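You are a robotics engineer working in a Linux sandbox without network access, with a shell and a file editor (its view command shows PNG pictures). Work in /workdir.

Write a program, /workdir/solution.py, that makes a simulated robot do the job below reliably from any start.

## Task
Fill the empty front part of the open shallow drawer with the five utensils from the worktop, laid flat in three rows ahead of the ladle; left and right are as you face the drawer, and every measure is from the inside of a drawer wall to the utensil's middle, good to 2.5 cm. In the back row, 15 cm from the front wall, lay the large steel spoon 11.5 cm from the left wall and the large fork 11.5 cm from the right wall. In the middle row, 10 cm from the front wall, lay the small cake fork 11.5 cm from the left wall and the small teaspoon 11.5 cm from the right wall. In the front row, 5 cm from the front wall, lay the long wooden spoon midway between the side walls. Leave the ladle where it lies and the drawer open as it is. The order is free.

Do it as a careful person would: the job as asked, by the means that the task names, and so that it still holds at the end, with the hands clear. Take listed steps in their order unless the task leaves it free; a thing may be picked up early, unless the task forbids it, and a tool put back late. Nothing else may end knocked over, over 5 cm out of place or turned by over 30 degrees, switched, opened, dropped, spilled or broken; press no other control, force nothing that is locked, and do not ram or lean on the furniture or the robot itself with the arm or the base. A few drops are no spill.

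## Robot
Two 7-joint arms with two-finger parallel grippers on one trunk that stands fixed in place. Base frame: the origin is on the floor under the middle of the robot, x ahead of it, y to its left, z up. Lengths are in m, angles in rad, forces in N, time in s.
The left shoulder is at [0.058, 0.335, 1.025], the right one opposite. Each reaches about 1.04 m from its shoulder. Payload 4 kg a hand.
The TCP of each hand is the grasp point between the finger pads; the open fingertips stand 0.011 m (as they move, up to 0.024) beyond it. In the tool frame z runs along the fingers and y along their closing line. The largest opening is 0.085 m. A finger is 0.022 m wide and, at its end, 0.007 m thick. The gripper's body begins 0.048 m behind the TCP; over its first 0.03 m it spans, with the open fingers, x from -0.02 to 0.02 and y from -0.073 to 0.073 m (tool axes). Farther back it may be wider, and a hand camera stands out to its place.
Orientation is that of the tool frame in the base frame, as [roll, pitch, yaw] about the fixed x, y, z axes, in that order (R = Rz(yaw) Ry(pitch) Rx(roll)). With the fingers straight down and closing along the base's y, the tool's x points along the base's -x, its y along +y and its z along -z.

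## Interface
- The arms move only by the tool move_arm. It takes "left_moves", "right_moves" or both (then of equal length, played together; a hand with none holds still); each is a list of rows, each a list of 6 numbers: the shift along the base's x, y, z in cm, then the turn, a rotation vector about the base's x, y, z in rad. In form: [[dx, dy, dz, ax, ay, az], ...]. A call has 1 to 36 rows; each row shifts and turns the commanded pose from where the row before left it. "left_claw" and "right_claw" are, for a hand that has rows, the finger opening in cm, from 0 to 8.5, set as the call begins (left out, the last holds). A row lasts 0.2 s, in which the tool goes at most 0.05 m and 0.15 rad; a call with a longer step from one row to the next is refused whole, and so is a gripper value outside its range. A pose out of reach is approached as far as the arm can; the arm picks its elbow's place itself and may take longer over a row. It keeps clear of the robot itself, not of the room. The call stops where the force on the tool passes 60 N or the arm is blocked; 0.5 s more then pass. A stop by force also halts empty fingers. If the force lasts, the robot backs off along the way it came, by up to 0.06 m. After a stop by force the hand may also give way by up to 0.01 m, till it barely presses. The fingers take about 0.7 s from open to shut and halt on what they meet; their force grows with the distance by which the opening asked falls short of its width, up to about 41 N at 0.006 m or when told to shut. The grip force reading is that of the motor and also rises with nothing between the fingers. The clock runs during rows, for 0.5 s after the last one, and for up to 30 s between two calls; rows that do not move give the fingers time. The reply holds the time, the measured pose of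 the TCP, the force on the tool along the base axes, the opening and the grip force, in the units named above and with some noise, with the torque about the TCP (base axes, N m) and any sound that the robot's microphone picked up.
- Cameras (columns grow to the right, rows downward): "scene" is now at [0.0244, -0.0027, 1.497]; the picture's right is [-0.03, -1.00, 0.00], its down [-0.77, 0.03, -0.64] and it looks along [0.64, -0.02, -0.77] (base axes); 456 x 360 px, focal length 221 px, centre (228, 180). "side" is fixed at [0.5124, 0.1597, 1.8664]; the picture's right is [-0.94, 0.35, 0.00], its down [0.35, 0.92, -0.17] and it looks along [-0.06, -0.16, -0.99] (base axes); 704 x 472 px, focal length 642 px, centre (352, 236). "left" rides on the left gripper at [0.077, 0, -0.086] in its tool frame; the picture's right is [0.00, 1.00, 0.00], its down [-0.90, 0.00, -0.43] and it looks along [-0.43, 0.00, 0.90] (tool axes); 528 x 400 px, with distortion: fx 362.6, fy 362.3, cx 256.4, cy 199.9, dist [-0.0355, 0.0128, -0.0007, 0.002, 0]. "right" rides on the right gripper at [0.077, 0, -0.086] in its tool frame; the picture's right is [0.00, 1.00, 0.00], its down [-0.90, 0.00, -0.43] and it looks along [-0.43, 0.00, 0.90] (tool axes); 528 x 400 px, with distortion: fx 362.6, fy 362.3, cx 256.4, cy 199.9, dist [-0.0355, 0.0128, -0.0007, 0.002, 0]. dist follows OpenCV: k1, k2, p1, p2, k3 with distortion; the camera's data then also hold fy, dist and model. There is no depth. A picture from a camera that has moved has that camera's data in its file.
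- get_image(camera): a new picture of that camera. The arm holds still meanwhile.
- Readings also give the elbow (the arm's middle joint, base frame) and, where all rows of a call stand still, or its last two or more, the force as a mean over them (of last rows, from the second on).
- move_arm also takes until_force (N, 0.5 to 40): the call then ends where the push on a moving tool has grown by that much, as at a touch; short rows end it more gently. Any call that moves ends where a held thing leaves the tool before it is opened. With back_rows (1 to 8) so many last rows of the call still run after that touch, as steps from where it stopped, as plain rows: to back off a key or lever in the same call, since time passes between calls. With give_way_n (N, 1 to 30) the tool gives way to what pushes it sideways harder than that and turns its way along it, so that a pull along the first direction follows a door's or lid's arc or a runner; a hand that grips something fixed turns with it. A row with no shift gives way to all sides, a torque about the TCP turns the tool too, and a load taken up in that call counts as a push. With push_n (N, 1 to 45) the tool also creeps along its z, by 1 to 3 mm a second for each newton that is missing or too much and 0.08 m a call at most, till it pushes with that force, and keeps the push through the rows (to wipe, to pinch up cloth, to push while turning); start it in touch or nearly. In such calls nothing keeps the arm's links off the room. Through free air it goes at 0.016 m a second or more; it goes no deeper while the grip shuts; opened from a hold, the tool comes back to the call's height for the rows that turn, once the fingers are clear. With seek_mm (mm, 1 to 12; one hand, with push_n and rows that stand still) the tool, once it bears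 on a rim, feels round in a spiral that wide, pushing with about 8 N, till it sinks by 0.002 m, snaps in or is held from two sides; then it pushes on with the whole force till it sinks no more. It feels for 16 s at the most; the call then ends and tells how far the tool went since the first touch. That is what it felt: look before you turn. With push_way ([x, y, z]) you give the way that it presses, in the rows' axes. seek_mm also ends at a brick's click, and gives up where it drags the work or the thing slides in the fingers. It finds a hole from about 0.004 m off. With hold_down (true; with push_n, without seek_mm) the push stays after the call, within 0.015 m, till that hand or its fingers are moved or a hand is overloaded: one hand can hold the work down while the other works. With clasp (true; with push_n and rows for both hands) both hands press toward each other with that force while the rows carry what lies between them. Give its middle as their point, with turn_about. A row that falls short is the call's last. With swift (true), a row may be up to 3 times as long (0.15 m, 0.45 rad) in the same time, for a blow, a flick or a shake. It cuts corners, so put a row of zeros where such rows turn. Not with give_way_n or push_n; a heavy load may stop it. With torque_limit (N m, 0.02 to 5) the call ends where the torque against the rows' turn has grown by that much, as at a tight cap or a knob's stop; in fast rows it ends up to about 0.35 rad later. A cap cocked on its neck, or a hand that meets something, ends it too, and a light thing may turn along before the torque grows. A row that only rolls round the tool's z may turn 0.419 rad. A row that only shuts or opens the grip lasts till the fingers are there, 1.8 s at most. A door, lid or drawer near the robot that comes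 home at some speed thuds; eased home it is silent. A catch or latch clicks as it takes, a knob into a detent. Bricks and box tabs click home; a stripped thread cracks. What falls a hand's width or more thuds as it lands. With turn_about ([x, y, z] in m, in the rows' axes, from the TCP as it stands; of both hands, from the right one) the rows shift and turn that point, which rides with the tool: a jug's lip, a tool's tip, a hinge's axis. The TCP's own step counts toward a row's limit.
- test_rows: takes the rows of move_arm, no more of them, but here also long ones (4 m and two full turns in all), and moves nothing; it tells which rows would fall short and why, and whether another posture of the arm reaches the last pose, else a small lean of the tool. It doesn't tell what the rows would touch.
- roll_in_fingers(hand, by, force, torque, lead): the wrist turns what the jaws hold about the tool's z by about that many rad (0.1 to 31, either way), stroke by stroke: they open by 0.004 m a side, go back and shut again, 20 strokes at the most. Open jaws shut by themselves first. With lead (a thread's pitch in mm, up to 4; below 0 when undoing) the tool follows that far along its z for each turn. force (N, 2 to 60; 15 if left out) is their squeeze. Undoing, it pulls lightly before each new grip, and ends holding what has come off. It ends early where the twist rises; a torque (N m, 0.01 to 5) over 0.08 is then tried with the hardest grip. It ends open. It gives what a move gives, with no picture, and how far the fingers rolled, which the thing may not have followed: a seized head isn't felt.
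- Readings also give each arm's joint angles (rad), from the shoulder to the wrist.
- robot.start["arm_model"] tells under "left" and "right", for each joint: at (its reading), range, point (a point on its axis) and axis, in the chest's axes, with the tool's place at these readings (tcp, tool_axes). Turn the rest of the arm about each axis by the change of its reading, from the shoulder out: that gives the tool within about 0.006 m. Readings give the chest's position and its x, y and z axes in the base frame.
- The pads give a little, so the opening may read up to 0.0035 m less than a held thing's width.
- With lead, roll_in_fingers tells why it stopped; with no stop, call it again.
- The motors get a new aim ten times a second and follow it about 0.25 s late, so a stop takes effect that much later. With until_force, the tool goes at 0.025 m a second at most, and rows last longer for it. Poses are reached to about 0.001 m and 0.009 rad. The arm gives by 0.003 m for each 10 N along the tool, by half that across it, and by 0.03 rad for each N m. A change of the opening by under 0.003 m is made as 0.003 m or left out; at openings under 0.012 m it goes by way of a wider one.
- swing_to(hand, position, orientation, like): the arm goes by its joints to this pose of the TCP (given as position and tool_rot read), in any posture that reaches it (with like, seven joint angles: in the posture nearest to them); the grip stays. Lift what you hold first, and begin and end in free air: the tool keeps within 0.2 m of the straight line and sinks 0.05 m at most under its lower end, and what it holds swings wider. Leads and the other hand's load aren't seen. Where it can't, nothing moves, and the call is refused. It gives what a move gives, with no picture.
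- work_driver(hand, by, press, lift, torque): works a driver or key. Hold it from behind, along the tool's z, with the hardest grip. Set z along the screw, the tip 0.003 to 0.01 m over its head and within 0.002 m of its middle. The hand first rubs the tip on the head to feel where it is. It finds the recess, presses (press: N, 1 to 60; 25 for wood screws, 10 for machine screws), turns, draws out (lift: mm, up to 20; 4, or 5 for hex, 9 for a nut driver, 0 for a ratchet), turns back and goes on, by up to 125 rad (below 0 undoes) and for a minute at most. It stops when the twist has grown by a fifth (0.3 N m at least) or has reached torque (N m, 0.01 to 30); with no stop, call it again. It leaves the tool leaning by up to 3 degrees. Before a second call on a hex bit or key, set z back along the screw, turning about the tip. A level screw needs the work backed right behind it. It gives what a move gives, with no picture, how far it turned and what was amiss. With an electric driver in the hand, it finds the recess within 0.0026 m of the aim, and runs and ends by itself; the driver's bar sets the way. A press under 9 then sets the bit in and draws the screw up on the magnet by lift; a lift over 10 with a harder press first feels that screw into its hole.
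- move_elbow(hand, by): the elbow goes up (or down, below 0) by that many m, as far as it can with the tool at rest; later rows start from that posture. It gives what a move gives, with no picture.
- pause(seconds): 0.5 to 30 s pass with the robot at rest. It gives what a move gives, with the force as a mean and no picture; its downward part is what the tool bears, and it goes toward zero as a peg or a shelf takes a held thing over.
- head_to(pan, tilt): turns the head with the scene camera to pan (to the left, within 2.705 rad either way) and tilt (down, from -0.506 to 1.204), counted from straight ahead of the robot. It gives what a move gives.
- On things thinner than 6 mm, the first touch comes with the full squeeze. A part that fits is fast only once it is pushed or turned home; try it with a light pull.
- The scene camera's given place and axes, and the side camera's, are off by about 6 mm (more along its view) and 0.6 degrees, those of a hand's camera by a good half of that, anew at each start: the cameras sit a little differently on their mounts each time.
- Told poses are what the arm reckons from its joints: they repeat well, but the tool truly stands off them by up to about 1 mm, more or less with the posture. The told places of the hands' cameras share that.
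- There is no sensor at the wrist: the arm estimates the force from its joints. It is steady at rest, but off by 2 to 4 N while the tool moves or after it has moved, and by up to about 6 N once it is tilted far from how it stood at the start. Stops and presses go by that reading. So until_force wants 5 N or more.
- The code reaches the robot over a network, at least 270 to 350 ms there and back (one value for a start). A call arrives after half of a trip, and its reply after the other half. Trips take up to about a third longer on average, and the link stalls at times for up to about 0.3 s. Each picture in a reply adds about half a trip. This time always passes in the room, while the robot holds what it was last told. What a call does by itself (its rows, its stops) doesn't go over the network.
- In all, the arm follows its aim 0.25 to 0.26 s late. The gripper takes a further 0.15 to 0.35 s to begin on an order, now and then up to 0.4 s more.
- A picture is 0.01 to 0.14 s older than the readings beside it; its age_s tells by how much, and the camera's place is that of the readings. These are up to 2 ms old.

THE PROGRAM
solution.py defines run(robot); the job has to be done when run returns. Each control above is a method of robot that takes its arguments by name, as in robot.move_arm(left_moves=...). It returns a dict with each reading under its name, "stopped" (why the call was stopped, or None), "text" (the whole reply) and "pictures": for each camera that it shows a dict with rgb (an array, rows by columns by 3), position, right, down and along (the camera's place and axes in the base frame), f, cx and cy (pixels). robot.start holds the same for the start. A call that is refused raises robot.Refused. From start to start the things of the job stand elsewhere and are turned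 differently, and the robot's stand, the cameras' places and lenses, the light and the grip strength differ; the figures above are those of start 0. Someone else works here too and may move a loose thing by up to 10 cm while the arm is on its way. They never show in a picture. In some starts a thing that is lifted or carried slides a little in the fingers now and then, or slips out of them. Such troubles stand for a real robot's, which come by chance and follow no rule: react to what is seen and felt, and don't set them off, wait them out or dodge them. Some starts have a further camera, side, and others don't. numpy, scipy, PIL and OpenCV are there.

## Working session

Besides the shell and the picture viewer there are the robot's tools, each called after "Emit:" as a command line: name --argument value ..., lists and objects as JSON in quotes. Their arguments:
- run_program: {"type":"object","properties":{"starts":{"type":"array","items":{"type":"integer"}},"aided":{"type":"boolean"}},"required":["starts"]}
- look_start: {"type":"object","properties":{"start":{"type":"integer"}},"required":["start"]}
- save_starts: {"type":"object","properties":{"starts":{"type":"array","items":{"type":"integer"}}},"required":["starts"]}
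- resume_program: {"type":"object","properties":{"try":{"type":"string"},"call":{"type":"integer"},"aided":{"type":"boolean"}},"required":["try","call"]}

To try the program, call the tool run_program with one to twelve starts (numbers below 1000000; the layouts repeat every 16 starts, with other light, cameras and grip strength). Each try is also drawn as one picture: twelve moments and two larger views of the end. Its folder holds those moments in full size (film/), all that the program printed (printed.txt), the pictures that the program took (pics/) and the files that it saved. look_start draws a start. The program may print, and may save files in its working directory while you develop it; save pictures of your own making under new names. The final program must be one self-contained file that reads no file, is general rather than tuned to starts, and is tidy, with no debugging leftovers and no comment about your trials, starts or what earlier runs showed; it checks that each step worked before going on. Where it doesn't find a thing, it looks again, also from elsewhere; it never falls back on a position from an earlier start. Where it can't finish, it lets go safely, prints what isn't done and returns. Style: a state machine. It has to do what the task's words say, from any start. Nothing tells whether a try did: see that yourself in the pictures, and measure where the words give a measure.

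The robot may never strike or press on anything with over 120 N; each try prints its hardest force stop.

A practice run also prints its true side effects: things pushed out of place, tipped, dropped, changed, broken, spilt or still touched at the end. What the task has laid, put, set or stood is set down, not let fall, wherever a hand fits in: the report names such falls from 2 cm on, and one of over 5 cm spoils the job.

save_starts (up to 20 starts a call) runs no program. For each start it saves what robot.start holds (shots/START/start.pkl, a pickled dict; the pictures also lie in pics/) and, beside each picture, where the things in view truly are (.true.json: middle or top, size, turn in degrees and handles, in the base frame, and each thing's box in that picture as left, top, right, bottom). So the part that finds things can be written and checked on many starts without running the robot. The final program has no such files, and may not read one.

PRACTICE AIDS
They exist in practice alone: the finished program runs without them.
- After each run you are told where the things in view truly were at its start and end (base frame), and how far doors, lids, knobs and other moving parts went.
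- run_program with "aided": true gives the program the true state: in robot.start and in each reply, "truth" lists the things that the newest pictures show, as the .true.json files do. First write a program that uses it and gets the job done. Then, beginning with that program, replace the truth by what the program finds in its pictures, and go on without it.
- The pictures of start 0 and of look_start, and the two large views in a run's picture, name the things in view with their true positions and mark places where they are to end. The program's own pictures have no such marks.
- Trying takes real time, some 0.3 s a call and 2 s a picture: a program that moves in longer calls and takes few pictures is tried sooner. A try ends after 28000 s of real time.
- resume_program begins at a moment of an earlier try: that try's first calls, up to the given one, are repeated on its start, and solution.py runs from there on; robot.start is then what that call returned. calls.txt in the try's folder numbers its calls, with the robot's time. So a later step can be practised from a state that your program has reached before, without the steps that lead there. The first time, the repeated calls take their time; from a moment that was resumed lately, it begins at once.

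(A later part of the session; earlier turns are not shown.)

```bash
cd /workdir && wc -l src/*.py && cat dev/build.sh && cat src/10_models.py src/20_arm.py
```

```text
  260 src/10_models.py
  198 src/20_arm.py
  335 src/30_vision.py
  232 src/40_plan.py
  453 src/50_job.py
 1478 total
cd /workdir
cat src/10_models.py src/20_arm.py src/30_vision.py src/40_plan.py src/50_job.py > solution.py
[ -z "$1" ] && sed -i "/#DEV$/d" solution.py
[ -n "$1" ] && cat dev/spy.py >> solution.py
[ "$1" = chaos ] && (echo "CHAOS_P=$2; CHAOS_SEED=${3:-0}"; cat dev/chaos.py) >> solution.py
[ "$1" = flip ] && cat dev/flip.py >> solution.py
python3 -c "import solution"
"""Lays the five utensils from the worktop in three rows in the open drawer.

The drawer and the utensils are found by fitting their outlines to the edges in the
hand cameras' pictures. A state machine then takes one utensil at a time, sets it down
by touch, and ends by measuring all five against the drawer's walls.

Lengths are in metres and angles in radians. A hand's pose is [x, y, z, yaw, roll, tilt]:
with roll and tilt zero the fingers point down and the camera is on the side `yaw`;
roll leans the hand about that direction, and tilt raises the camera's side.
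"""
from contextlib import suppress
from dataclasses import dataclass, replace
from enum import Enum, auto
from functools import lru_cache
from itertools import product

import cv2
import numpy as np
from scipy.spatial.distance import cdist
from scipy.spatial.transform import Rotation

UP = np.array([0.0, 0.0, 1.0])
FINGERS_DOWN = np.diag([1.0, -1.0, -1.0])

# The drawer's shape: inner half width, and its walls' heights over the floor and thicknesses.
HALF_WIDTH = 0.2275
SIDE_HEIGHT, SIDE_THICKNESS = 0.077, 0.010
FRONT_HEIGHT, FRONT_THICKNESS = 0.088, 0.0215
WORKTOP_THICKNESS, TRIM_WIDTH = 0.042, 0.016
DRAWER_DROP = 0.136  # from the worktop down to the drawer's floor
# The ladle may lie anywhere behind the back row, so the hand keeps out of this cylinder.
LADLE_DISTANCE, LADLE_RADIUS = 0.235, 0.033

FROM_SIDE_WALL = 0.115
WELL_PLACED, TOLERANCE = 0.012, 0.022
DRAWER_TOLERANCE = 0.012

WORKTOP_DEPTH = 0.40
CELL, DIRECTIONS = 0.002, 12
FAINT_EDGE, PLAIN_EDGE, STRONG_EDGE = 0.003, 0.03, 0.1
DOUBTFUL_SCORE, SURE_SCORE, CLEAR_SCORE = 0.35, 0.45, 0.55
# The outline of a fingertip as its camera sees it, from the middle of the pad's end, in tool axes.
FINGERTIP = np.array([(0.011, 0.0065, -0.012), (0.011, 0.0065, -0.003), (0.0104, 0.0065, -0.0017),
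                      (0.0104, 0, -0.0017), (0.008, 0, 0), (-0.008, 0, 0), (-0.011, 0, -0.003),
                      (-0.011, 0, -0.022)])

PARK_JOINTS = [-0.5, 0.0, 0.1, 1.7, 0.0, 1.5, 2.2]  # far from all the joints' limits
FULL_OPENING = 0.085
RELEASE_GAP = 0.009
ARM_REACH, HAND_LENGTH = 0.715, 0.31
ROLLS, TILTS = np.radians(range(-24, 25, 4)), np.radians(range(-24, 25, 8))
# How a shut hand may stand: its turn from where the camera faces inward, its roll and its tilt.
FEELING_ANGLES = list(product(np.radians([-90, 90]), np.linspace(-0.3, 0.3, 5), [0]))
SLIDING_ANGLES = [(turn, *pair) for turn in np.radians(range(-90, 91, 45))
                  for lean in np.linspace(-0.45, 0.45, 7) for pair in ((lean, 0), (0, lean))]
TRAVEL_HEIGHT, HOVER_HEIGHT = 0.035, 0.03
TURNING_HEIGHT, TURNING_LEAN = 0.06, np.pi / 4
SPOON_ROLLS, FORK_ROLLS = [np.pi], [np.pi, 0.8 * np.pi, -0.8 * np.pi]
HANDLE_THICKNESS = 0.007
HEAD_DROP = 0.009  # from the plane of a steel handle's end to just under its head
FALL_HEIGHT = 0.068  # the TCP's height over the drawer's floor from which on a slip is a fall
TOUCH_FORCE, PRESS_DEPTH = 6.0, 0.003
VIEW_DISTANCE, WIDE_VIEW_DISTANCE = 0.34, 0.42
AWKWARD = 6.0  # the cost of a plan from which on the utensil is first slid to a better place
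MAX_TRIES, MAX_TROUBLES, MAX_STEPS = 32, 5, 900


def wrap(angle, period=2 * np.pi):
    return (angle + period / 2) % period - period / 2


def heading(yaw):
    return np.array([np.cos(yaw), np.sin(yaw), 0.0])


def turn_about_z(yaw):
    return np.column_stack([heading(yaw), heading(yaw + np.pi / 2), UP])


def along_lines(corners, step):
    """Evenly spread points on a polyline, and its direction at each of them."""
    corners = np.asarray(corners, float)
    at = np.r_[0, np.cumsum(np.linalg.norm(np.diff(corners, axis=0), axis=1))]
    number = max(1, round(at[-1] / step))
    marks = (np.arange(number) + 0.5) * at[-1] / number
    piece = np.searchsorted(at, marks) - 1
    ways = (corners[piece + 1] - corners[piece]) / np.diff(at)[piece, None]
    return corners[piece] + ways * (marks - at[piece])[:, None], ways


# ---------------------------------------------------------------- the things


class Utensil:
    """A utensil's shape and its place in the drawer.

    `profile` lists (distance from the middle toward the head, half width, height) from the
    handle's end to the head's. `grips` lists (distance, width), the surest first: the steel
    handles are wedges that squeeze out of the fingertips, so they are only a last resort.
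    The heads are too thin for a rolled hand to take, but settle flat when one sets them down.
    `rolls` lists the turns about its handle at which it may come to rest after a fall.
    """

    def __init__(self, name, row, side, profile, grips, last_resort=(), rolls=(), steel=True):
        self.name, self.row, self.side = name, row, side
        self.grips, self.last_resort, self.rolls, self.steel = grips, list(last_resort), rolls, steel
        self.profile = np.array(profile, float)
        self.length = self.profile[-1, 0] - self.profile[0, 0]
        loop = np.vstack([self.profile, self.profile[::-1] * [1, -1, 1], self.profile[:1]])
        self.outline, self.ways = along_lines(loop, 0.002)
        # The outline in ten parts: its two ends, and four stretches on either side.
        stretch = np.digitize(self.outline[:, 0] / self.length, (-0.48, -0.15, 0.13, 0.3, 0.48))
        labels = np.where(stretch % 5, stretch * np.sign(self.outline[:, 1]), stretch + 10)
        self.parts = labels == np.unique(labels)[:, None]
        self.head = stretch >= 3

    @lru_cache(maxsize=None)
    def shape(self, roll):
        """The outline and its directions when the utensil lies rolled over on its handle."""
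        if not roll:
            return self.outline, self.ways
        length, _, rise = self.profile[2] - self.profile[1]
        turn = Rotation.from_euler("yx", [rise / length, roll]).as_matrix()
        outline = self.outline @ turn.T
        return outline - [0, outline[:, 1].mean(), outline[:, 2].min() - 0.001], -self.ways @ turn.T


def oval(start, end, half_width, height):
    angles = np.linspace(0.25, np.pi - 0.15, 11)
    middle, radius = (start + end) / 2, (end - start) / 2
    return [(middle - radius * np.cos(a), half_width * np.sin(a), height) for a in angles]


def steel_handle(scale):
    return [(-0.0955 * scale, 0.004 * scale, 0.002), (-0.085 * scale, 0.0077 * scale, 0.002),
            (0.025 * scale, 0.0026 * scale, 0.009)]


def spoon_profile(scale):
    return steel_handle(scale) + oval(0.036 * scale, 0.0955 * scale, 0.019 * scale, 0.006)


def fork_profile(scale):
    return steel_handle(scale) + [(0.042 * scale, 0.0052 * scale, 0.004),
                                  (0.056 * scale, 0.0118 * scale, 0.002),
                                  (0.095 * scale, 0.0118 * scale, 0.004)]


# Back row first, so that the fingers never have to open between two laid rows.
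UTENSILS = [
    Utensil("spoon", 0.15, 1, spoon_profile(1.0),
            [(0.063, 0.038), (0.053, 0.037), (0.078, 0.036)], [(0.0, 0.0135)], SPOON_ROLLS),
    Utensil("fork", 0.15, -1, fork_profile(1.0),
            [(0.060, 0.024), (0.045, 0.024), (0.078, 0.024)], [(0.0, 0.0135)], FORK_ROLLS),
    Utensil("cake fork", 0.10, 1, fork_profile(0.763),
            [(0.047, 0.018), (0.035, 0.018), (0.058, 0.018)], [(0.0, 0.010)], FORK_ROLLS),
    Utensil("teaspoon", 0.10, -1, spoon_profile(0.686),
            [(0.044, 0.026), (0.052, 0.026)], [(0.0, 0.010)], SPOON_ROLLS),
    Utensil("wooden spoon", 0.05, 0,
            [(-0.150, 0.003, 0.006), (-0.144, 0.0065, 0.006)] + oval(0.065, 0.1505, 0.024, 0.008),
            [(0.030, 0.013), (0.0, 0.013), (0.045, 0.013), (-0.03, 0.013)], steel=False),
]


@dataclass(frozen=True, eq=False)
class Sighting:
    """Where a utensil lies: its middle on the surface below it, and its head's direction."""
    utensil: Utensil
    middle: np.ndarray
    yaw: float
    score: float = 0.0
    roll: float = 0.0  # of the outline that fits best, which does not surely tell which face is up
    visible: np.ndarray = None  # which points of its outline were in sight

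    def is_whole(self):
        return self.visible.mean() > 0.85

    def is_flat(self):
        return self.roll in (0.0, np.pi)

    def point(self, distance):
        return self.middle + distance * heading(self.yaw)

    def outline(self):
        return self.middle + self.utensil.shape(self.roll)[0] @ turn_about_z(self.yaw).T

    def shift_from(self, other):
        """How far the end that moved most lies from where it lay in the other sighting."""
        ends = (-self.utensil.length / 2, self.utensil.length / 2)
        return max(np.linalg.norm(self.point(s) - other.point(s)) for s in ends)

    def ways(self):
        return self.utensil.shape(self.roll)[1] @ turn_about_z(self.yaw).T

    def holds(self, points, margin):
        """Which points lie within the outline, widened by the margin."""
        along, across, _ = ((points - self.middle) @ turn_about_z(self.yaw)).T
        half_width = np.interp(along, *self.utensil.profile.T[:2])
        half_length = self.utensil.length / 2
        return (np.abs(along) < half_length + margin) & (np.abs(across) < half_width + margin)


@dataclass(frozen=True)
class Kitchen:
    """The drawer and the worktop. Local axes: from the middle of the front wall's inside,
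    u toward the back, v to the left, and z as in the base frame."""
    x: float
    y: float
    yaw: float
    floor: float
    top: float
    edge: float

    def to_base(self, local):
        return np.asarray(local) @ turn_about_z(self.yaw).T + [self.x, self.y, 0.0]

    def to_local(self, points):
        return (np.asarray(points) - [self.x, self.y, 0.0]) @ turn_about_z(self.yaw)

    def pushed_in(self, distance):
        x, y, _ = self.to_base([distance, 0.0, 0.0])
        return replace(self, x=x, y=y, edge=self.edge - distance)

    def in_drawer(self, point):
        return point[2] < (self.floor + self.top) / 2

    def goal(self, utensil):
        return self.to_base([utensil.row, utensil.side * (HALF_WIDTH - FROM_SIDE_WALL), self.floor])

    def misplacement(self, sighting):
        """How far the utensil's middle is from its goal, or one of its ends from its row."""
        if not self.in_drawer(sighting.middle):
            return np.inf
        u, v, _ = (sighting.middle - self.goal(sighting.utensil)) @ turn_about_z(self.yaw)
        skew = sighting.utensil.length / 2 * abs(np.cos(sighting.yaw - self.yaw))
        return max(np.hypot(u, v), abs(u) + skew)

    def in_the_way(self, sighting, utensil):
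        """Whether the sighted utensil lies where another, or the fingers round it, are to go."""
        room = Sighting(utensil, self.goal(utensil), self.yaw + np.pi / 2)
        turned = replace(room, yaw=room.yaw + np.pi)
        return self.in_drawer(sighting.middle) and any(
            place.holds(sighting.outline(), 0.014).any() for place in (room, turned))

    def clearances(self, points):
        """Least distances of points in or over the drawer from the furniture and from the ladle."""
        local = self.to_local(points).reshape(-1, 3)
        local[:, 1] = np.abs(local[:, 1])
        boxes = [((-FRONT_THICKNESS, -1, 0), (0, 1, self.floor + FRONT_HEIGHT)),
                 ((0, HALF_WIDTH, 0), (1, HALF_WIDTH + SIDE_THICKNESS, self.floor + SIDE_HEIGHT)),
                 ((self.edge, -1, self.top - WORKTOP_THICKNESS), (1, 1, self.top))]
        least = np.inf
        for low, high in boxes:
            out = np.maximum(low - local, local - high)
            signed = np.linalg.norm(np.maximum(out, 0), axis=1) + np.minimum(out.max(axis=1), 0)
            least = min(least, signed.min())
        ladle = np.hypot(local[:, 0] - LADLE_DISTANCE, local[:, 2] - self.floor - LADLE_RADIUS)
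        return least, ladle.min() - LADLE_RADIUS


# ---------------------------------------------------------------- the arms


class Blocked(Exception):
    """A move was stopped or fell short."""


class Dropped(Exception):
    """The held utensil has left the fingers."""


def tool_axes(pose):
    yaw, roll, tilt = pose[3:]
    return Rotation.from_euler("ZXY", [yaw, roll, -tilt]).as_matrix() @ FINGERS_DOWN


def tip_depth(opening):
    """How far the fingertips stand beyond the TCP; they swing on links 57 mm long."""
    return np.sqrt(0.0568 ** 2 - (opening / 2 - 0.0054) ** 2) - 0.0327


@lru_cache(maxsize=None)
def hand_points(opening):
    """Points on the fingers, the hand's body and its camera, in tool axes."""
    half, tip = opening / 2, tip_depth(opening)
    finger = [(0.011, half + 0.007, tip), (0.011, half + 0.014, tip - 0.02),
              (0.014, half + 0.018, tip - 0.04), (0.018, half + 0.032, tip - 0.05),
              (0.020, 0.068, -0.072), (0.020, 0.066, -0.085), (0.035, 0.040, -0.095),
              (0.035, 0.040, -0.2)]
    body = [(0.02, 0, -0.048), (0.045, 0, -0.08), (0.045, 0, -0.2)]
    camera = [(0.045, 0.024, -0.10), (0.098, 0.024, -0.075), (0.11, 0.024, -0.105)]
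    finger, body, camera = (along_lines(part, 0.005)[0] for part in (finger, body, camera))
    return np.vstack([finger * [a, b, 1] for a in (1, -1) for b in (1, -1)]
                     + [body, body * [-1, 1, 1], camera, camera * [1, -1, 1]])


def touching_pose(point, angles, opening):
    """The pose with the fingers round a utensil lying at `point`, one tip on its surface."""
    x, y, z = tool_axes([0, 0, 0, *angles]).T
    tips_height = 0.011 * abs(x[2]) + (opening / 2 + 0.007) * abs(y[2])
    tips = point + 0.004 * UP + z * (tips_height - 0.004) / z[2]
    return np.r_[tips - z * tip_depth(opening), angles]


def pressing_pose(point, angles):
    """The pose with the lowest edge of the shut fingertips at `point`."""
    axes = tool_axes([0, 0, 0, *angles])
    edge = np.r_[-np.sign(axes[2, :2].round(3)) * [0.011, 0.007], tip_depth(0.0)]
    return np.r_[point - axes @ edge, angles]


def lifted(pose, height):
    return pose + np.r_[UP * height, 0, 0, 0]


def advanced(pose, distance):
    """The pose this much farther along the fingers."""
    return pose + np.r_[tool_axes(pose)[:, 2] * distance, 0, 0, 0]


def drawn_back(pose, height):
    """The pose this much higher, following the hand's lean toward or away from the robot."""
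    fingers = tool_axes(pose)[:, 2]
    return pose + height * np.array([fingers[0] / fingers[2], 0, 1, 0, 0, 0])


def eased(corners):
    """Poses one row apart through the corners, with a gentle start and stop."""
    changes = np.diff(corners, axis=0)
    shifts, turns = np.linalg.norm(changes[:, :3], axis=1), np.abs(changes[:, 3:]).sum(axis=1)
    at = np.r_[0, np.cumsum(np.maximum(shifts / 0.03, turns / 0.09))]
    share = np.linspace(0, 1, int(at[-1]) + 2)[1:]
    return [np.array([np.interp(at[-1] * (3 - 2 * k) * k * k, at, column) for column in corners.T])
            for k in share]


class Arm:
    def __init__(self, robot, name):
        self.robot, self.name = robot, name
        self.side = 1 if name == "left" else -1
        # With the camera on the inner side, the wrist can turn far either way.
        self.inward = -self.side * np.pi / 2
        self.shoulder = np.add(robot.start["chest position"],
                               robot.start["arm_model"][name]["point"][1])
        self.holding = False
        self.camera_shift = np.zeros(3)
        self.read(robot.start)

    def read(self, reply):
        self.axes = Rotation.from_euler("xyz", reply[self.name + "_tool_rot"]).as_matrix()
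        yaw, roll, pitch = Rotation.from_matrix(self.axes @ FINGERS_DOWN).as_euler("ZXY")
        self.pose = np.r_[reply[self.name + "_position"], self.near_inward(yaw), roll, -pitch]
        self.opening = reply[self.name + "_gripper_width"]
        self.joints = np.array(reply[self.name + "_joint angles"])

    def near_inward(self, yaw):
        return self.inward + wrap(yaw - self.inward)

    def overreach(self, pose):
        """By how much the wrist would be too far from the shoulder."""
        wrist = pose[:3] - HAND_LENGTH * tool_axes(pose)[:, 2]
        return np.linalg.norm(wrist - self.shoulder) - ARM_REACH

    def send(self, rows, opening=None, **options):
        options[self.name + "_moves"] = [[float(value) for value in row] for row in rows]
        if opening is not None:
            options[self.name + "_claw"] = float(np.clip(opening * 100, 0, FULL_OPENING * 100))
        reply = self.robot.move_arm(**options)
        self.read(reply)
        stopped = reply["stopped"] or ""
        if self.holding and ("left the tool" in stopped or self.opening < 0.004):
            self.holding = False
            raise Dropped("the utensil slipped out of the fingers")
        return stopped

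    @staticmethod
    def rows_through(path):
        turns = Rotation.from_matrix([tool_axes(pose) for pose in path])
        return np.hstack([np.diff(np.array(path)[:, :3], axis=0) * 100,
                          (turns[1:] * turns[:-1].inv()).as_rotvec()])

    def move(self, *legs, opening=None, exact=True):
        """Goes along the legs, each a pose or a list of poses, and stops at the end of each."""
        path = [self.pose]
        for leg in legs:
            path += eased(np.vstack([path[-1], leg]))
        rows = self.rows_through(path)
        for first in range(0, len(rows), 36):
            stopped = self.send(rows[first:first + 36], opening)
            if stopped:
                raise Blocked(stopped)
        centimetres, turn = self.rows_through([self.pose, path[-1]]).reshape(2, 3)
        if exact and (np.linalg.norm(centimetres) > 0.8 or np.linalg.norm(turn) > 0.07):
            raise Blocked("the pose is out of reach")

    def twist(self, angle):
        """Turns the hand about its fingers, clockwise as seen from the wrist."""
        stopped = self.send([np.r_[0, 0, 0, self.axes[:, 2] * angle / 30]] * 30)
        if stopped:
            raise Blocked(stopped)

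    def nudge(self, height):
        """Shifts the commanded pose up or down, also against a surface."""
        self.send(self.rows_through([self.pose, lifted(self.pose, height)]))

    def press_on(self, pose):
        """Creeps down through the pose until the hand is borne, and leaves it pressing lightly.

        The force reading can feign a touch, so a touch counts only if a small push further
        does not lower the hand. Tells whether there was one.
        """
        for _ in range(5):
            path = [self.pose]
            for goal in (lifted(pose, 0.008), lifted(pose, -0.015)):
                if goal[2] < self.pose[2] - 0.001:
                    steps = min(18, int(np.linalg.norm((goal - path[-1])[:3]) / 0.004) + 1)
                    path += list(np.linspace(path[-1], goal, steps + 1)[1:])
            if len(path) == 1 or not self.send(self.rows_through(path), until_force=TOUCH_FORCE):
                return False
            height = self.pose[2]
            self.nudge(-PRESS_DEPTH)
            if height - self.pose[2] < 0.6 * PRESS_DEPTH:
                return True
        return False

    def set_opening(self, opening):
        return self.send([np.zeros(6)], opening)

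    def squeeze(self, width):
        """Shuts the fingers, and tells whether they have met a thing of this width."""
        self.set_opening(0.0)
        return -0.005 < self.opening - width < 0.003

    def park(self):
        """Goes aside, and there unwinds the joints if they are far from their easy posture."""
        pose = np.array([0.30, 0.50 * self.side, 1.12, self.inward, 0, 0])
        self.move(pose, opening=FULL_OPENING, exact=False)
        if np.abs(self.joints - PARK_JOINTS).max() > 1.2:
            orientation = Rotation.from_matrix(tool_axes(pose)).as_euler("xyz")
            with suppress(self.robot.Refused):
                self.read(self.robot.swing_to(hand=self.name, position=pose[:3].tolist(),
                                              orientation=orientation.tolist(), like=PARK_JOINTS))

    def look(self):
        return View(self.robot.get_image(camera=self.name)["pictures"][self.name], self)

    def viewing_pose(self, point, distance, yaw=None):
        """A pose within reach from which the camera looks at a point from nearly above."""
        yaw = self.inward if yaw is None else yaw
        options = []
        for roll, tilt in product(np.radians(range(-35, 36, 5)), np.radians([-10, 0, 10, 20, 30])):
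            axes = tool_axes([0, 0, 0, yaw, roll, tilt])
            sight = axes @ [-0.38, 0, 0.925]
            pose = np.r_[point - distance * sight - axes @ [0.077, 0, -0.086], yaw, roll, tilt]
            options.append((100 * max(self.overreach(pose), 0) + sight[2], pose))
        return min(options, key=lambda option: option[0])[1]
```

```bash
cd /workdir && cat src/30_vision.py
```

```text
# ---------------------------------------------------------------- seeing


def brightness_and_warmth(rgb, blur):
    """Two logarithmic channels, whose differences are free of the light's strength and colour."""
    red, green, blue = cv2.split(np.log(cv2.GaussianBlur(rgb.astype(np.float32), (0, 0), blur) + 12))
    return cv2.merge([(red + green + blue) / 3, 0.8 * (red - blue)])


def edge_map(rgb, blur, half):
    """Per pixel, the strength of the edge there, and that times cosine and sine of twice its angle.

    Only crests of the contrast count, which leaves out soft shadows; a crest of `half` gives 0.5.
    """
    channels = brightness_and_warmth(rgb, blur)
    dx, dy = (cv2.Sobel(channels, -1, *order, scale=blur / 8) for order in ((1, 0), (0, 1)))
    xx, xy, yy = ((a * b).sum(axis=2) for a, b in ((dx, dx), (dx, dy), (dy, dy)))
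    contrast, normal = np.sqrt(xx + yy), np.arctan2(2 * xy, xx - yy) / 2
    rows, columns = np.indices(contrast.shape, np.float32)
    beside = [cv2.remap(contrast, columns + step * np.cos(normal), rows + step * np.sin(normal),
                        cv2.INTER_LINEAR, borderMode=cv2.BORDER_REPLICATE)
              for step in (-2 * blur, 2 * blur)]
    crest = np.maximum(contrast - (beside[0] + beside[1]) / 2, 0)
    strength = crest / (crest + half)
    return cv2.merge([strength, -strength * np.cos(2 * normal), -strength * np.sin(2 * normal)])


def edge_strength(edges, angle):
    """From 0 to 1, how plainly an edge runs at this angle."""
    agreement = edges[..., 1] * np.cos(2 * angle) + edges[..., 2] * np.sin(2 * angle)
    return np.maximum(1.5 * agreement - 0.5 * edges[..., 0], 0)


def grid_peak(score, start, steps, counts):
    """The peak of a score within so many steps of the start, to a ninth of a step."""
    for _ in range(3):
        grid = start + np.array(list(product(*(range(-n, n + 1) for n in counts)))) * steps
        batches = np.array_split(grid, len(grid) // 1000 + 1)
        start = grid[np.argmax(np.concatenate([score(batch) for batch in batches]))]
        steps, counts = np.divide(steps, 3), np.minimum(counts, 2)
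    return start


class View:
    """A picture with its camera, and the hand that carries it, if any."""

    def __init__(self, picture, arm=None):
        self.picture, self.arm, self.rgb = picture, arm, np.asarray(picture["rgb"])
        self.axes = np.column_stack([picture["right"], picture["down"], picture["along"]])
        self.edge_maps = {}
        self.free = np.zeros(self.rgb.shape[:2], np.uint8)
        self.free[3:-3, 3:-3] = 1
        if arm:
            self.tcp, self.tool_axes, self.opening = arm.pose[:3], arm.axes, arm.opening
            self.mask_fingers()

    @property
    def position(self):
        shift = self.tool_axes @ self.arm.camera_shift if self.arm else 0.0
        return np.asarray(self.picture["position"]) + shift

    def mask_fingers(self):
        half, tip = self.opening / 2, tip_depth(self.opening)
        corners = np.array([(x, half + y, tip + z) for x in (-0.013, 0.013) for y, z in (
            (-0.001, 0.001), (0.009, 0.001), (0.018, -0.02), (0.035, -0.05), (-0.001, -0.045))])
        for side in (1, -1):
            pixels = self.project(self.tcp + (corners * [1, side, 1]) @ self.tool_axes.T)
            corner = [[self.rgb.shape[1] * (side > 0), y] for y in (pixels[:, 1].min() + 90, 1000)]
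            hull = cv2.convexHull(np.vstack([pixels, corner]).astype(np.int32))
            cv2.fillConvexPoly(self.free, hull, 0)

    def project(self, points):
        camera = self.picture
        local = (points - self.position) @ self.axes
        x, y = np.moveaxis(np.clip(local[..., :2] / np.maximum(local[..., 2:], 1e-3), -2, 2), -1, 0)
        k1, k2, p1, p2, k3 = camera.get("dist", np.zeros(5))
        r2 = x * x + y * y
        radial = 1 + r2 * (k1 + r2 * (k2 + r2 * k3))
        x, y = (x * radial + 2 * p1 * x * y + p2 * (r2 + 2 * x * x),
                y * radial + 2 * p2 * x * y + p1 * (r2 + 2 * y * y))
        return np.stack([camera["cx"] + camera["f"] * x,
                         camera["cy"] + camera.get("fy", camera["f"]) * y], axis=-1)

    @staticmethod
    def sample(image, pixels, interpolation=cv2.INTER_LINEAR, outside=0):
        grid = pixels.reshape(-1, pixels.shape[-2], 2).astype(np.float32)
        values = cv2.remap(image, grid, None, interpolation, borderValue=outside)
        return values.reshape(pixels.shape[:-1] + image.shape[2:])

    def shows(self, points):
        return self.sample(self.free, self.project(points), cv2.INTER_NEAREST) > 0

    def edges_at(self, points, ways, blur, half):
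        """The strength of edges that run through the points in these directions."""
        if (blur, half) not in self.edge_maps:
            self.edge_maps[blur, half] = edge_map(self.rgb, blur, half)
        typical = points.reshape(-1, *points.shape[-2:]).mean(axis=0)
        across, down = (self.project(typical + 0.001 * ways) - self.project(typical)).T
        edges = self.sample(self.edge_maps[blur, half], self.project(points))
        return edge_strength(edges, np.arctan2(down, across))

    def paling(self, first, second):
        """From -1 to 1, how much paler the second points are; wood is dark in the blue channel."""
        blue = np.log(cv2.GaussianBlur(self.rgb[..., 2].astype(np.float32), (0, 0), 0.8) + 12)
        blue[self.free == 0] = np.nan
        pair = [self.sample(blue, self.project(points), outside=np.nan) for points in (first, second)]
        return np.nan_to_num(np.tanh((pair[1] - pair[0]) / 0.6))

    def warmth_at(self, points):
        colours = self.sample(self.rgb, self.project(points))
        return np.median(brightness_and_warmth(colours[None], 1.0)[..., 1])


def sample_lines(lines, step):
    return tuple(np.vstack(part) for part in zip(*(along_lines(line, step) for line in lines)))


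def calibrate_camera(arm, views):
    """Finds how the camera sits off its told place, from the open fingertips in its pictures."""
    half, tip = views[0].opening / 2, tip_depth(views[0].opening)
    outline = FINGERTIP + [0, half, tip]
    points, ways = sample_lines([outline, outline * [1, -1, 1]], 0.001)

    def score(shifts, blur):
        offsets = points - shifts[:, None]
        return np.mean([view.edges_at(view.tcp + offsets @ view.tool_axes.T, ways @ view.tool_axes.T,
                                      blur, STRONG_EDGE).mean(axis=-1) for view in views], axis=0)

    arm.camera_shift = np.zeros(3)
    rough = grid_peak(lambda shifts: score(shifts, 2.5), np.zeros(3), 0.0015, [8, 8, 9])
    arm.camera_shift = grid_peak(lambda shifts: score(shifts, 1.2), rough, 0.0005, [3, 3, 3])


def trust(view, kitchen, points, in_drawer):
    """How much an edge counts at these points of the worktop or of the drawer's floor.

    It is nothing out of sight, and less where the worktop's trim or the ladle may feign a utensil.
    """
    local, camera = kitchen.to_local(points), kitchen.to_local(view.position)
    past_edge = local[..., 0] - kitchen.edge
    if not in_drawer:
        on_trim = past_edge <= TRIM_WIDTH + 0.003
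        return (view.shows(points) & (past_edge > -0.04)) * np.where(on_trim, 0.6, 1)

    def sight_line(z):
        return local + (camera - local) * ((z - local[..., 2:]) / (camera[2] - local[..., 2:]))

    back = np.maximum(sight_line(kitchen.top), sight_line(kitchen.top - WORKTOP_THICKNESS))[..., 0]
    front = np.minimum(local, sight_line(kitchen.floor + FRONT_HEIGHT))[..., 0]
    side = np.maximum(np.abs(local), np.abs(sight_line(kitchen.floor + SIDE_HEIGHT)))[..., 1]
    unhidden = (back < kitchen.edge - 0.003) & (front > 0.003) & (side < HALF_WIDTH - 0.003)
    return (view.shows(points) & unhidden) * np.where(past_edge < 0, 1, 0.6)


def surface_edges(view, kitchen, in_drawer):
    """A top view of a surface: its points and, per direction, how plainly an edge runs near them."""
    level = kitchen.floor if in_drawer else kitchen.top
    low, high = (0.0, kitchen.edge + 0.07) if in_drawer else (kitchen.edge, kitchen.edge + WORKTOP_DEPTH)
    us = np.arange(low, high, CELL / 2)
    vs = kitchen.to_local(view.position)[1] + np.arange(-0.4, 0.4, CELL / 2)
    points = kitchen.to_base(np.stack(np.broadcast_arrays(us, vs[:, None], level + 0.004), axis=-1))
    weights = trust(view, kitchen, points, in_drawer)
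    column, row, width, height = cv2.boundingRect((weights > 0).astype(np.uint8))
    if min(width, height) < 20:
        return None, None
    if in_drawer:  # what lies near the ladle is still proposed, and its score decides
        weights = np.ceil(weights)
    points, weights = (array[row:row + height, column:column + width] for array in (points, weights))
    edges = edge_map(view.sample(view.rgb, view.project(points)), 1.2, 2 * FAINT_EDGE)
    maps = []
    for angle in np.arange(DIRECTIONS) * np.pi / DIRECTIONS:
        strength = (edge_strength(edges, angle) * weights).astype(np.float32)
        strength = cv2.dilate(strength, np.ones((2, 2)))
        maps.append((cv2.GaussianBlur(strength, (0, 0), 0.8)[::2, ::2] * 255).astype(np.uint16))
    return points[::2, ::2] - 0.004 * UP, np.array(maps)


def outline_matches(kitchen, utensil, roll, points, maps):
    """The likeliest places and turns of a utensil in a top view."""
    outline, ways = utensil.shape(roll)
    margin = int(utensil.length / 2 / CELL) + 3
    padded = np.pad(maps, ((0, 0), (margin, margin), (margin, margin)))
    rows, columns = maps.shape[1:]
    best, best_turn = np.zeros((rows, columns), np.float32), np.zeros((rows, columns))
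    left = utensil.outline[:, 1] > 0
    groups = [np.flatnonzero((utensil.head == head) & (left == side))
              for head, side in product((False, True), repeat=2)]
    for turn in np.arange(0, 2 * np.pi, 0.006 / utensil.length):
        cells = np.rint(outline @ turn_about_z(turn).T / CELL).astype(int) + margin
        angles = np.arctan2(ways[:, 1], ways[:, 0]) + turn
        bins = np.rint(angles * DIRECTIONS / np.pi).astype(int) % DIRECTIONS
        score = 1.0
        for group in groups:
            total = np.zeros((rows, columns), np.uint16)
            chosen = group[np.linspace(0, len(group) - 1, 14).astype(int)]
            for (column, row, _), direction in zip(cells[chosen], bins[chosen]):
                total += padded[direction, row:row + rows, column:column + columns]
            score = score * (total * np.float32(1 / 255 / len(chosen)))
        best_turn[score > best] = turn
        best = np.maximum(best, score)
    peaks = np.argwhere((best == cv2.dilate(best, np.ones((7, 7)))) & (best > 0.2 ** 4))
    peaks = sorted(map(tuple, peaks), key=lambda peak: -best[peak])[:4]
    return [Sighting(utensil, points[peak], wrap(best_turn[peak] + kitchen.yaw), roll=roll)
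            for peak in peaks]


def fit_outline(view, kitchen, guess, blur):
    """Shifts and turns a utensil's outline until it lies on the picture's edges, and scores it."""
    utensil, frame = guess.utensil, turn_about_z(guess.yaw)
    points, ways = guess.outline(), guess.ways()
    toward_head = utensil.outline[:, :1] / utensil.length
    # Edges across the utensil are few, and they alone tell where it lies lengthwise.
    emphasis = 1 + 3 * np.abs(utensil.ways[:, 1])
    weights = trust(view, kitchen, points, kitchen.in_drawer(guess.middle)) * emphasis

    def score(changes):
        forward, head, tail = changes.T[..., None, None]
        sideways = (head + tail) / 2 + (head - tail) * toward_head
        moved = points + forward * frame[:, 0] + sideways * frame[:, 1]
        return view.edges_at(moved, ways, blur, PLAIN_EDGE) @ weights

    forward, head, tail = grid_peak(score, np.zeros(3), [0.0015, 0.001, 0.001], [4, 5, 4])
    fit = replace(guess, middle=guess.middle + frame[:, :2] @ [forward, (head + tail) / 2],
                  yaw=guess.yaw + (head - tail) / utensil.length)
    return scored(view, kitchen, fit, blur)


def scored(view, kitchen, sighting, blur):
    """The sighting with a score from 0 to 1: half for edges, however faint, along the weakest
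    parts of its outline, and half for plain edges along all of them."""
    outline, ways, in_drawer = sighting.outline(), sighting.ways(), kitchen.in_drawer(sighting.middle)
    weights, outward = trust(view, kitchen, outline, in_drawer), np.cross(UP, ways)
    visible = weights > 0
    parts = [part & visible for part in sighting.utensil.parts if visible[part].mean() > 0.4]
    if len(parts) < 4 or not visible[sighting.utensil.head].any():
        return replace(sighting, score=0.0, visible=visible)

    def part_means(half):
        nearby = outline + np.multiply.outer([-0.001, 0, 0.001], outward)
        edges = view.edges_at(nearby, ways, blur, half).max(axis=0) * weights
        return sorted(edges[part].mean() for part in parts)

    score = (np.mean(part_means(FAINT_EDGE)[:3]) + np.mean(part_means(PLAIN_EDGE))) / 2
    # Flat steel is greyer than the drawer, and not much warmer in colour than the worktop.
    inside, outside = (view.warmth_at((outline + step * outward)[visible]) for step in (-0.003, 0.008))
    grey = sighting.utensil.steel and sighting.is_flat()
    too_warm = (inside - outside - (0.0 if in_drawer else 0.42)) * grey
    return replace(sighting, score=score * np.interp(too_warm, (0, 0.2), (1, 0.6)), visible=visible)


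def find_utensils(view, kitchen, upset):
    """The utensils that a view shows, in full or in part, on the worktop or in the drawer.

    The upset ones are also looked for rolled over.
    """
    shapes = [(utensil, 0.0) for utensil in UTENSILS]
    shapes += [(utensil, roll) for utensil in upset for roll in utensil.rolls]
    fits = []
    for in_drawer in (False, True):
        points, maps = surface_edges(view, kitchen, in_drawer)
        if points is not None:
            fits += [fit_outline(view, kitchen, guess, 1.0) for shape in shapes
                     for guess in outline_matches(kitchen, *shape, points, maps)]
    found = {}
    for fit in sorted(fits, key=lambda fit: -fit.score):
        # The same edges cannot belong to two utensils, so the better fit keeps them.
        taken = np.any([other.holds(fit.outline(), 0.003) for other in found.values()], axis=0)
        own = fit.visible & ~taken
        if fit.score > DOUBTFUL_SCORE and own.mean() > max(0.4, 0.55 * fit.visible.mean()):
            found.setdefault((fit.utensil, fit.is_whole()), fit)
    return list(found.values())


def follow_utensil(view, kitchen, sighting):
    """The utensil as seen from just above it, or None if it no longer lies about where it was."""
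    fit = fit_outline(view, kitchen, sighting, 2.8)
    return fit if fit.score > min(0.75 * sighting.score, CLEAR_SCORE) else None


def kitchen_lines(kitchen):
    """Points on the rims of the drawer and the worktop, and for each the way to its paler side."""
    front, side = kitchen.floor + FRONT_HEIGHT, kitchen.floor + SIDE_HEIGHT
    across = [(0, kitchen.floor, -1), (0, front, -1), (-FRONT_THICKNESS, front, 1),
              (kitchen.edge + TRIM_WIDTH, kitchen.top, 1), (kitchen.edge, kitchen.top, 1),
              (kitchen.edge + 0.002, kitchen.top - WORKTOP_THICKNESS, 1)]
    lengthwise = [(HALF_WIDTH, kitchen.floor, 1), (HALF_WIDTH, side, 1),
                  (HALF_WIDTH + SIDE_THICKNESS, side, -1)]
    marks = [(u, v, z, way, 0, 0) for u, z, way in across for v in np.linspace(-0.22, 0.22, 16)]
    marks += [(u, sign * v, z, 0, sign * way, 0) for v, z, way in lengthwise
              for u in np.linspace(0.02, 0.18, 10) for sign in (1, -1)]
    points, ways = np.hsplit(np.array(marks), 2)
    return kitchen.to_base(points), ways @ turn_about_z(kitchen.yaw).T


def fit_lines(views, kitchen, width, steps, counts):
    """Moves the kitchen onto the views' rims: along x, y and z, about z, and by the drawer's opening.

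    Returns the kitchen and, from 0 to 1, how plainly its rims show in contrasts over this width.
    """
    points, ways = kitchen_lines(kitchen)
    turning = np.cross(UP, points - [kitchen.x, kitchen.y, 0])
    opening = np.outer(kitchen.to_local(points)[:, 0] > kitchen.edge - 0.001, heading(kitchen.yaw))

    def score(changes):
        moved = (points + changes[:, None, :3] + changes[:, 3:4, None] * turning
                 + changes[:, 4:, None] * opening)
        return sum(view.paling(moved - ways * width / 2, moved + ways * width / 2).sum(axis=1)
                   for view in views)

    x, y, z, yaw, edge = change = grid_peak(score, np.zeros(5), steps, counts)
    quality = score(change[None])[0] / max(sum(view.shows(points).sum() for view in views), 1)
    return Kitchen(kitchen.x + x, kitchen.y + y, kitchen.yaw + yaw,
                   kitchen.floor + z, kitchen.top + z, kitchen.edge + edge), quality


def locate_kitchen(view):
    """Roughly where the open drawer is, anywhere within the arms' reach."""
    middle_of_reach = Kitchen(0.32, 0.0, 0.0, 0.78, 0.78 + DRAWER_DROP, 0.22)
    rough, _ = fit_lines([view], middle_of_reach, 0.014,
                         [0.01, 0.008, 0.015, 0.05, 0.0], [20, 30, 4, 3, 0])
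    return fit_lines([view], rough, 0.008, [0.005, 0.003, 0.008, 0.015, 0.01], [3, 2, 2, 1, 2])[0]


def fit_kitchen(views, guess):
    """The kitchen as the hand cameras see it, or None if they don't bear the guess out."""
    rough, _ = fit_lines(views, guess, 0.009, [0.005, 0.005, 0.008, 0.02, 0.008], [8, 5, 7, 1, 2])
    kitchen, quality = fit_lines(views, rough, 0.004,
                                 [0.0015, 0.0015, 0.002, 0.005, 0.002], [2, 2, 3, 2, 2])
    return kitchen if quality > SURE_SCORE else None


def drawer_creep(views, kitchen):
    """How much farther in the views show the drawer than it was thought to be."""
    fit, quality = fit_lines(views, kitchen, 0.005, [0.003, 0, 0, 0, 0.003], [12, 0, 0, 0, 12])
    return fit.x - kitchen.x if quality > SURE_SCORE else 0.0
```

```bash
cd /workdir && cat src/40_plan.py
```

```text
# ---------------------------------------------------------------- planning


@dataclass(frozen=True, eq=False)
class Plan:
    """How one arm takes a utensil and lays it down again."""
    arm: Arm
    distance: float  # of the grip from the utensil's middle, toward its head
    width: float
    opening: float
    flipped: bool  # the camera is on the handle's side
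    pick: np.ndarray
    cost: float
    goal: np.ndarray = None
    place: np.ndarray = None

    def offers_handle(self):
        """Whether the handle will stand free toward the other arm."""
        return self.flipped and self.distance > 0


def shortfall(have, want):
    """A cost that grows quickly as a clearance falls under what is wanted."""
    return (np.maximum(want - have, 0) / 0.004) ** 2


def tightness(kitchen, pose, opening, heights=(0, 0.025, 0.05, 0.075, 0.1)):
    """The cost of the hand's nearness to things on its way down to a pose in the drawer."""
    points = hand_points(opening) @ tool_axes(pose).T
    furniture, ladle = kitchen.clearances([points + drawn_back(pose, h)[:3] for h in heights])
    return shortfall(furniture, 0.015) + min(shortfall(ladle, 0.01), AWKWARD)


def finger_clearance(point, yaw, opening, neighbours):
    """Distance between the open fingers' footprint and the other utensils."""
    local = np.abs((neighbours - point) @ turn_about_z(yaw))[:, :2]
    return (local - [0.012, opening / 2 + 0.010]).max(axis=1).min(initial=1.0)


def outlines_beside(kitchen, point, sightings):
    """Points on the outlines of the utensils that lie on the same surface as the point."""
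    return np.vstack([np.empty((0, 3))] + [
        sighting.outline() for sighting in sightings
        if kitchen.in_drawer(sighting.middle) == kitchen.in_drawer(point)])


def ways_to_pick(kitchen, arms, sighting, neighbours, failed_grips):
    """Every arm, grip and lean by which the utensil can be taken, as plans without a goal."""
    utensil = sighting.utensil
    leans = list(product([0.0], TILTS[1:-1]) if utensil.steel else product(ROLLS, TILTS))
    grips = utensil.grips + (utensil.last_resort if len(failed_grips) >= 3 else [])
    for rank, (distance, width) in enumerate(grips):
        point = sighting.point(distance)
        crowding, opening = min(
            (shortfall(finger_clearance(point, sighting.yaw, width + gap, neighbours), 0.005)
             + 0.2 * shortfall(gap, 0.018), width + gap) for gap in (0.009, 0.012, 0.015, 0.018))
        grip_cost = 0.5 * rank + crowding + 1.5 * failed_grips.count(distance)
        if not kitchen.in_drawer(point):
            grip_cost += shortfall(kitchen.to_local(point)[0], kitchen.edge + 0.005)
        for arm, flipped in product(arms, (False, True)):
            yaw = arm.near_inward(sighting.yaw + flipped * np.pi)
            if abs(yaw - arm.inward) > np.radians(100):
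                continue
            for roll, tilt in leans:
                pick = touching_pose(point, (yaw, roll, tilt), opening)
                overreach = arm.overreach(drawn_back(pick, TRAVEL_HEIGHT))
                # A lean lifts part of the fingertips off the surface, the more so on a wide grip.
                cost = (grip_cost + shortfall(-overreach, 0.0) + 2 * overreach
                        + abs(tilt) + (3 * tilt) ** 2
                        + 2 * abs(roll) + (roll * (width + 0.007) / 0.004) ** 2)
                yield Plan(arm, distance, width, opening, flipped, pick, cost)


def laying_pose(kitchen, plan, middle, roll):
    """The pose in which the held utensil lies along the rows, with its middle at this point."""
    yaw = plan.arm.inward + kitchen.yaw
    point = middle + heading(yaw) * (-plan.distance if plan.flipped else plan.distance)
    return touching_pose(point, (yaw, roll, plan.pick[5]), plan.width)


def way_to_place(kitchen, plan, goal, rolls):
    """The cost and pose of laying a utensil down, rolled no more than the furniture demands."""
    options = []
    for roll in rolls:
        place = laying_pose(kitchen, plan, goal, roll)
        cost = shortfall(-plan.arm.overreach(place), 0.0) + 2 * abs(roll)
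        if kitchen.in_drawer(goal):
            cost += tightness(kitchen, place, plan.width + RELEASE_GAP)
        options.append((cost, place))
    return min(options, key=lambda option: option[0])


def gate_pose(kitchen, plan, utensil):
    """The pose low in the drawer's roomy middle by which a utensil enters or leaves it.

    The utensil is thus never held high over its own place.
    """
    u, v = (0.10, 0.0) if utensil.steel else (0.135, 0.045 * plan.arm.side)
    return lifted(laying_pose(kitchen, plan, kitchen.to_base([u, v, kitchen.floor]), 0.0), TRAVEL_HEIGHT)


def best_plan(kitchen, picks, sighting, goal):
    best, placings = None, {}
    for plan in picks:
        if best is not None and plan.cost > min(best.cost, AWKWARD):
            break
        rolls = ROLLS if sighting.utensil.steel else [plan.pick[4]]
        key = plan.arm.name, plan.distance, plan.flipped, plan.pick[5], rolls[0]
        if key not in placings:
            placings[key] = way_to_place(kitchen, plan, goal, rolls)
        cost, place = placings[key]
        if kitchen.in_drawer(sighting.middle):
            last = (lifted(place, TRAVEL_HEIGHT) if kitchen.in_drawer(goal)
                    else gate_pose(kitchen, plan, sighting.utensil))
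            halfway = (lifted(plan.pick, TRAVEL_HEIGHT) + last) / 2
            cost += 0.6 * max(tightness(kitchen, plan.pick, plan.opening),
                              tightness(kitchen, halfway, plan.width, [0]))
        if best is None or plan.cost + cost < best.cost:
            best = replace(plan, cost=plan.cost + cost, goal=goal, place=place)
    return best


def free_spot(kitchen, sighting, others):
    """A place at the worktop's front where a utensil can lie along the edge, clear of others."""
    def cost(spot):
        outline = Sighting(sighting.utensil, spot, kitchen.yaw - np.pi / 2).outline()
        gap = cdist(outline, outlines_beside(kitchen, spot, others)).min(initial=1.0)
        return shortfall(gap, 0.03) + np.linalg.norm(spot - sighting.middle)

    return min((kitchen.to_base([kitchen.edge + 0.055, v, kitchen.top])
                for v in (-0.3, -0.2, -0.12, 0.12, 0.2, 0.3)), key=cost)


def make_plan(kitchen, arms, sighting, others, failed_grips, goal_is_free, face_down):
    """The best way to lay a utensil at its goal or, for the time being, at the worktop's front.

    It goes there if its goal is taken. The wooden spoon also goes there if it cannot be
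    gripped with the lean that the drawer's front wall demands of the hand that lays it.
    What lies face down is taken so as to offer its handle to the other hand, if that can be done.
    """
    neighbours = outlines_beside(kitchen, sighting.middle, others)
    picks = [replace(plan, cost=plan.cost + AWKWARD / 2 * (face_down and not plan.offers_handle()))
             for plan in ways_to_pick(kitchen, arms, sighting, neighbours, failed_grips)]
    picks.sort(key=lambda plan: plan.cost)
    plan = best_plan(kitchen, picks, sighting, kitchen.goal(sighting.utensil))
    if goal_is_free and (plan.cost <= AWKWARD or sighting.utensil.steel):
        return plan
    return best_plan(kitchen, picks, sighting, free_spot(kitchen, sighting, others))


def route(kitchen, plan, utensil, end):
    """The poses by which a utensil is carried from over its pick to over another pose: low over
    each surface, and between the two only where the drawer is below."""
    last = [drawn_back(end, TRAVEL_HEIGHT)]
    if kitchen.in_drawer(plan.pick) == kitchen.in_drawer(end):
        return last
    gate = gate_pose(kitchen, plan, utensil)
    high = lifted(gate, kitchen.top - kitchen.floor)
    _, v, z = kitchen.to_local(high[:3])
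    for shift in np.arange(0, 0.1, 0.01):
        brink = np.r_[kitchen.to_base([kitchen.edge + 0.04, v + shift * plan.arm.side, z]), gate[3:]]
        if plan.arm.overreach(brink) < 0:
            break
    return ([brink, high, gate] if kitchen.in_drawer(end) else [gate, high, brink]) + last


def turning_poses(kitchen, plan, utensil, helper):
    """The poses for turning a utensil over in front of the robot: the one that would lay it on
    the worktop there, the one above it that offers its handle aslant, and the helper's, whose
    fingers follow the handle and close on its two faces."""
    middle = kitchen.to_base([kitchen.edge + 0.10, 0.0, kitchen.top])
    below = laying_pose(kitchen, plan, middle, 0.0)
    offer = lifted(below, TURNING_HEIGHT) + [0, 0, 0, 0, 0, TURNING_LEAN]
    handle = middle + heading(below[3]) * (utensil.length / 2 - 0.01) + 0.001 * UP
    handle = offer[:3] + tool_axes(offer) @ tool_axes(below).T @ (handle - below[:3])
    yaw = helper.inward + kitchen.yaw - np.pi / 2
    return below, offer, np.r_[handle, yaw, np.pi / 2 - TURNING_LEAN, 0]


def roomier_shift(kitchen, sighting, neighbours):
    """A short shift after which there is room for the hand at the utensil's grip."""
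    in_drawer = kitchen.in_drawer(sighting.middle)
    distance, width = sighting.utensil.grips[0]
    best_u = np.clip(sighting.utensil.row, 0.09, 0.125) if in_drawer else kitchen.edge + 0.08

    def cost(shift):
        point, outline = sighting.point(distance) + shift, sighting.outline() + shift
        u, v, _ = kitchen.to_local(point)
        total = 200 * max(abs(u - best_u) - 0.015, 0) + 10 * np.linalg.norm(shift)
        finger_room = finger_clearance(point, sighting.yaw, width + 0.015, neighbours)
        total += min(shortfall(finger_room, 0.005), 4)
        total += min(shortfall(cdist(outline, neighbours).min(initial=1.0), 0.008), 2)
        if in_drawer:
            local = kitchen.to_local(outline)
            total += (100 * max(abs(v) - 0.15, 0) + 3 * shortfall(local[:, 0].min(), 0.008)
                      + 3 * shortfall(HALF_WIDTH - np.abs(local[:, 1]).max(), 0.008))
        return total

    steps = np.arange(-0.06, 0.061, 0.015)
    return min((np.array([x, y, 0.0]) for x, y in product(steps, steps) if np.hypot(x, y) > 0.02),
               key=cost)


def way_to_touch(kitchen, arms, points, angles):
    """The cost, the arm and the poses by which shut fingertips, turned alike, press on the points."""
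    options = []
    for arm, (turn, *lean) in product(arms, angles):
        poses = [pressing_pose(point + 0.006 * UP, (arm.inward + turn, *lean)) for point in points]
        overreach = arm.overreach(drawn_back(poses[0], TRAVEL_HEIGHT))
        cost = shortfall(-overreach, 0.0) + 2 * overreach + 4 * abs(sum(lean)) + 0.2 * abs(turn)
        if kitchen.in_drawer(points[0]):
            cost += max(tightness(kitchen, pose, 0.0) for pose in poses)
        options.append((cost, arm, poses))
    return min(options, key=lambda option: option[0])


def plan_slide(kitchen, arms, sighting, others):
    """The arm and the two poses by which shut fingertips slide a utensil to a roomier place."""
    neighbours = outlines_beside(kitchen, sighting.middle, others)
    shift = roomier_shift(kitchen, sighting, neighbours)
    options = []
    for share in (0.0, -0.15, -0.3, -0.42, 0.33):
        point = sighting.point(share * sighting.utensil.length)
        cost, arm, poses = way_to_touch(kitchen, arms, [point, point + shift], SLIDING_ANGLES)
        cost += 3 * abs(share) + shortfall(cdist([point], neighbours).min(initial=1.0), 0.016)
        if not kitchen.in_drawer(point):
            cost += shortfall(kitchen.to_local(point)[0], kitchen.edge + 0.01)
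        options.append((cost, arm, poses))
    cost, arm, poses = min(options, key=lambda option: option[0])
    return (arm, *poses) if cost < 3 * AWKWARD else None
```

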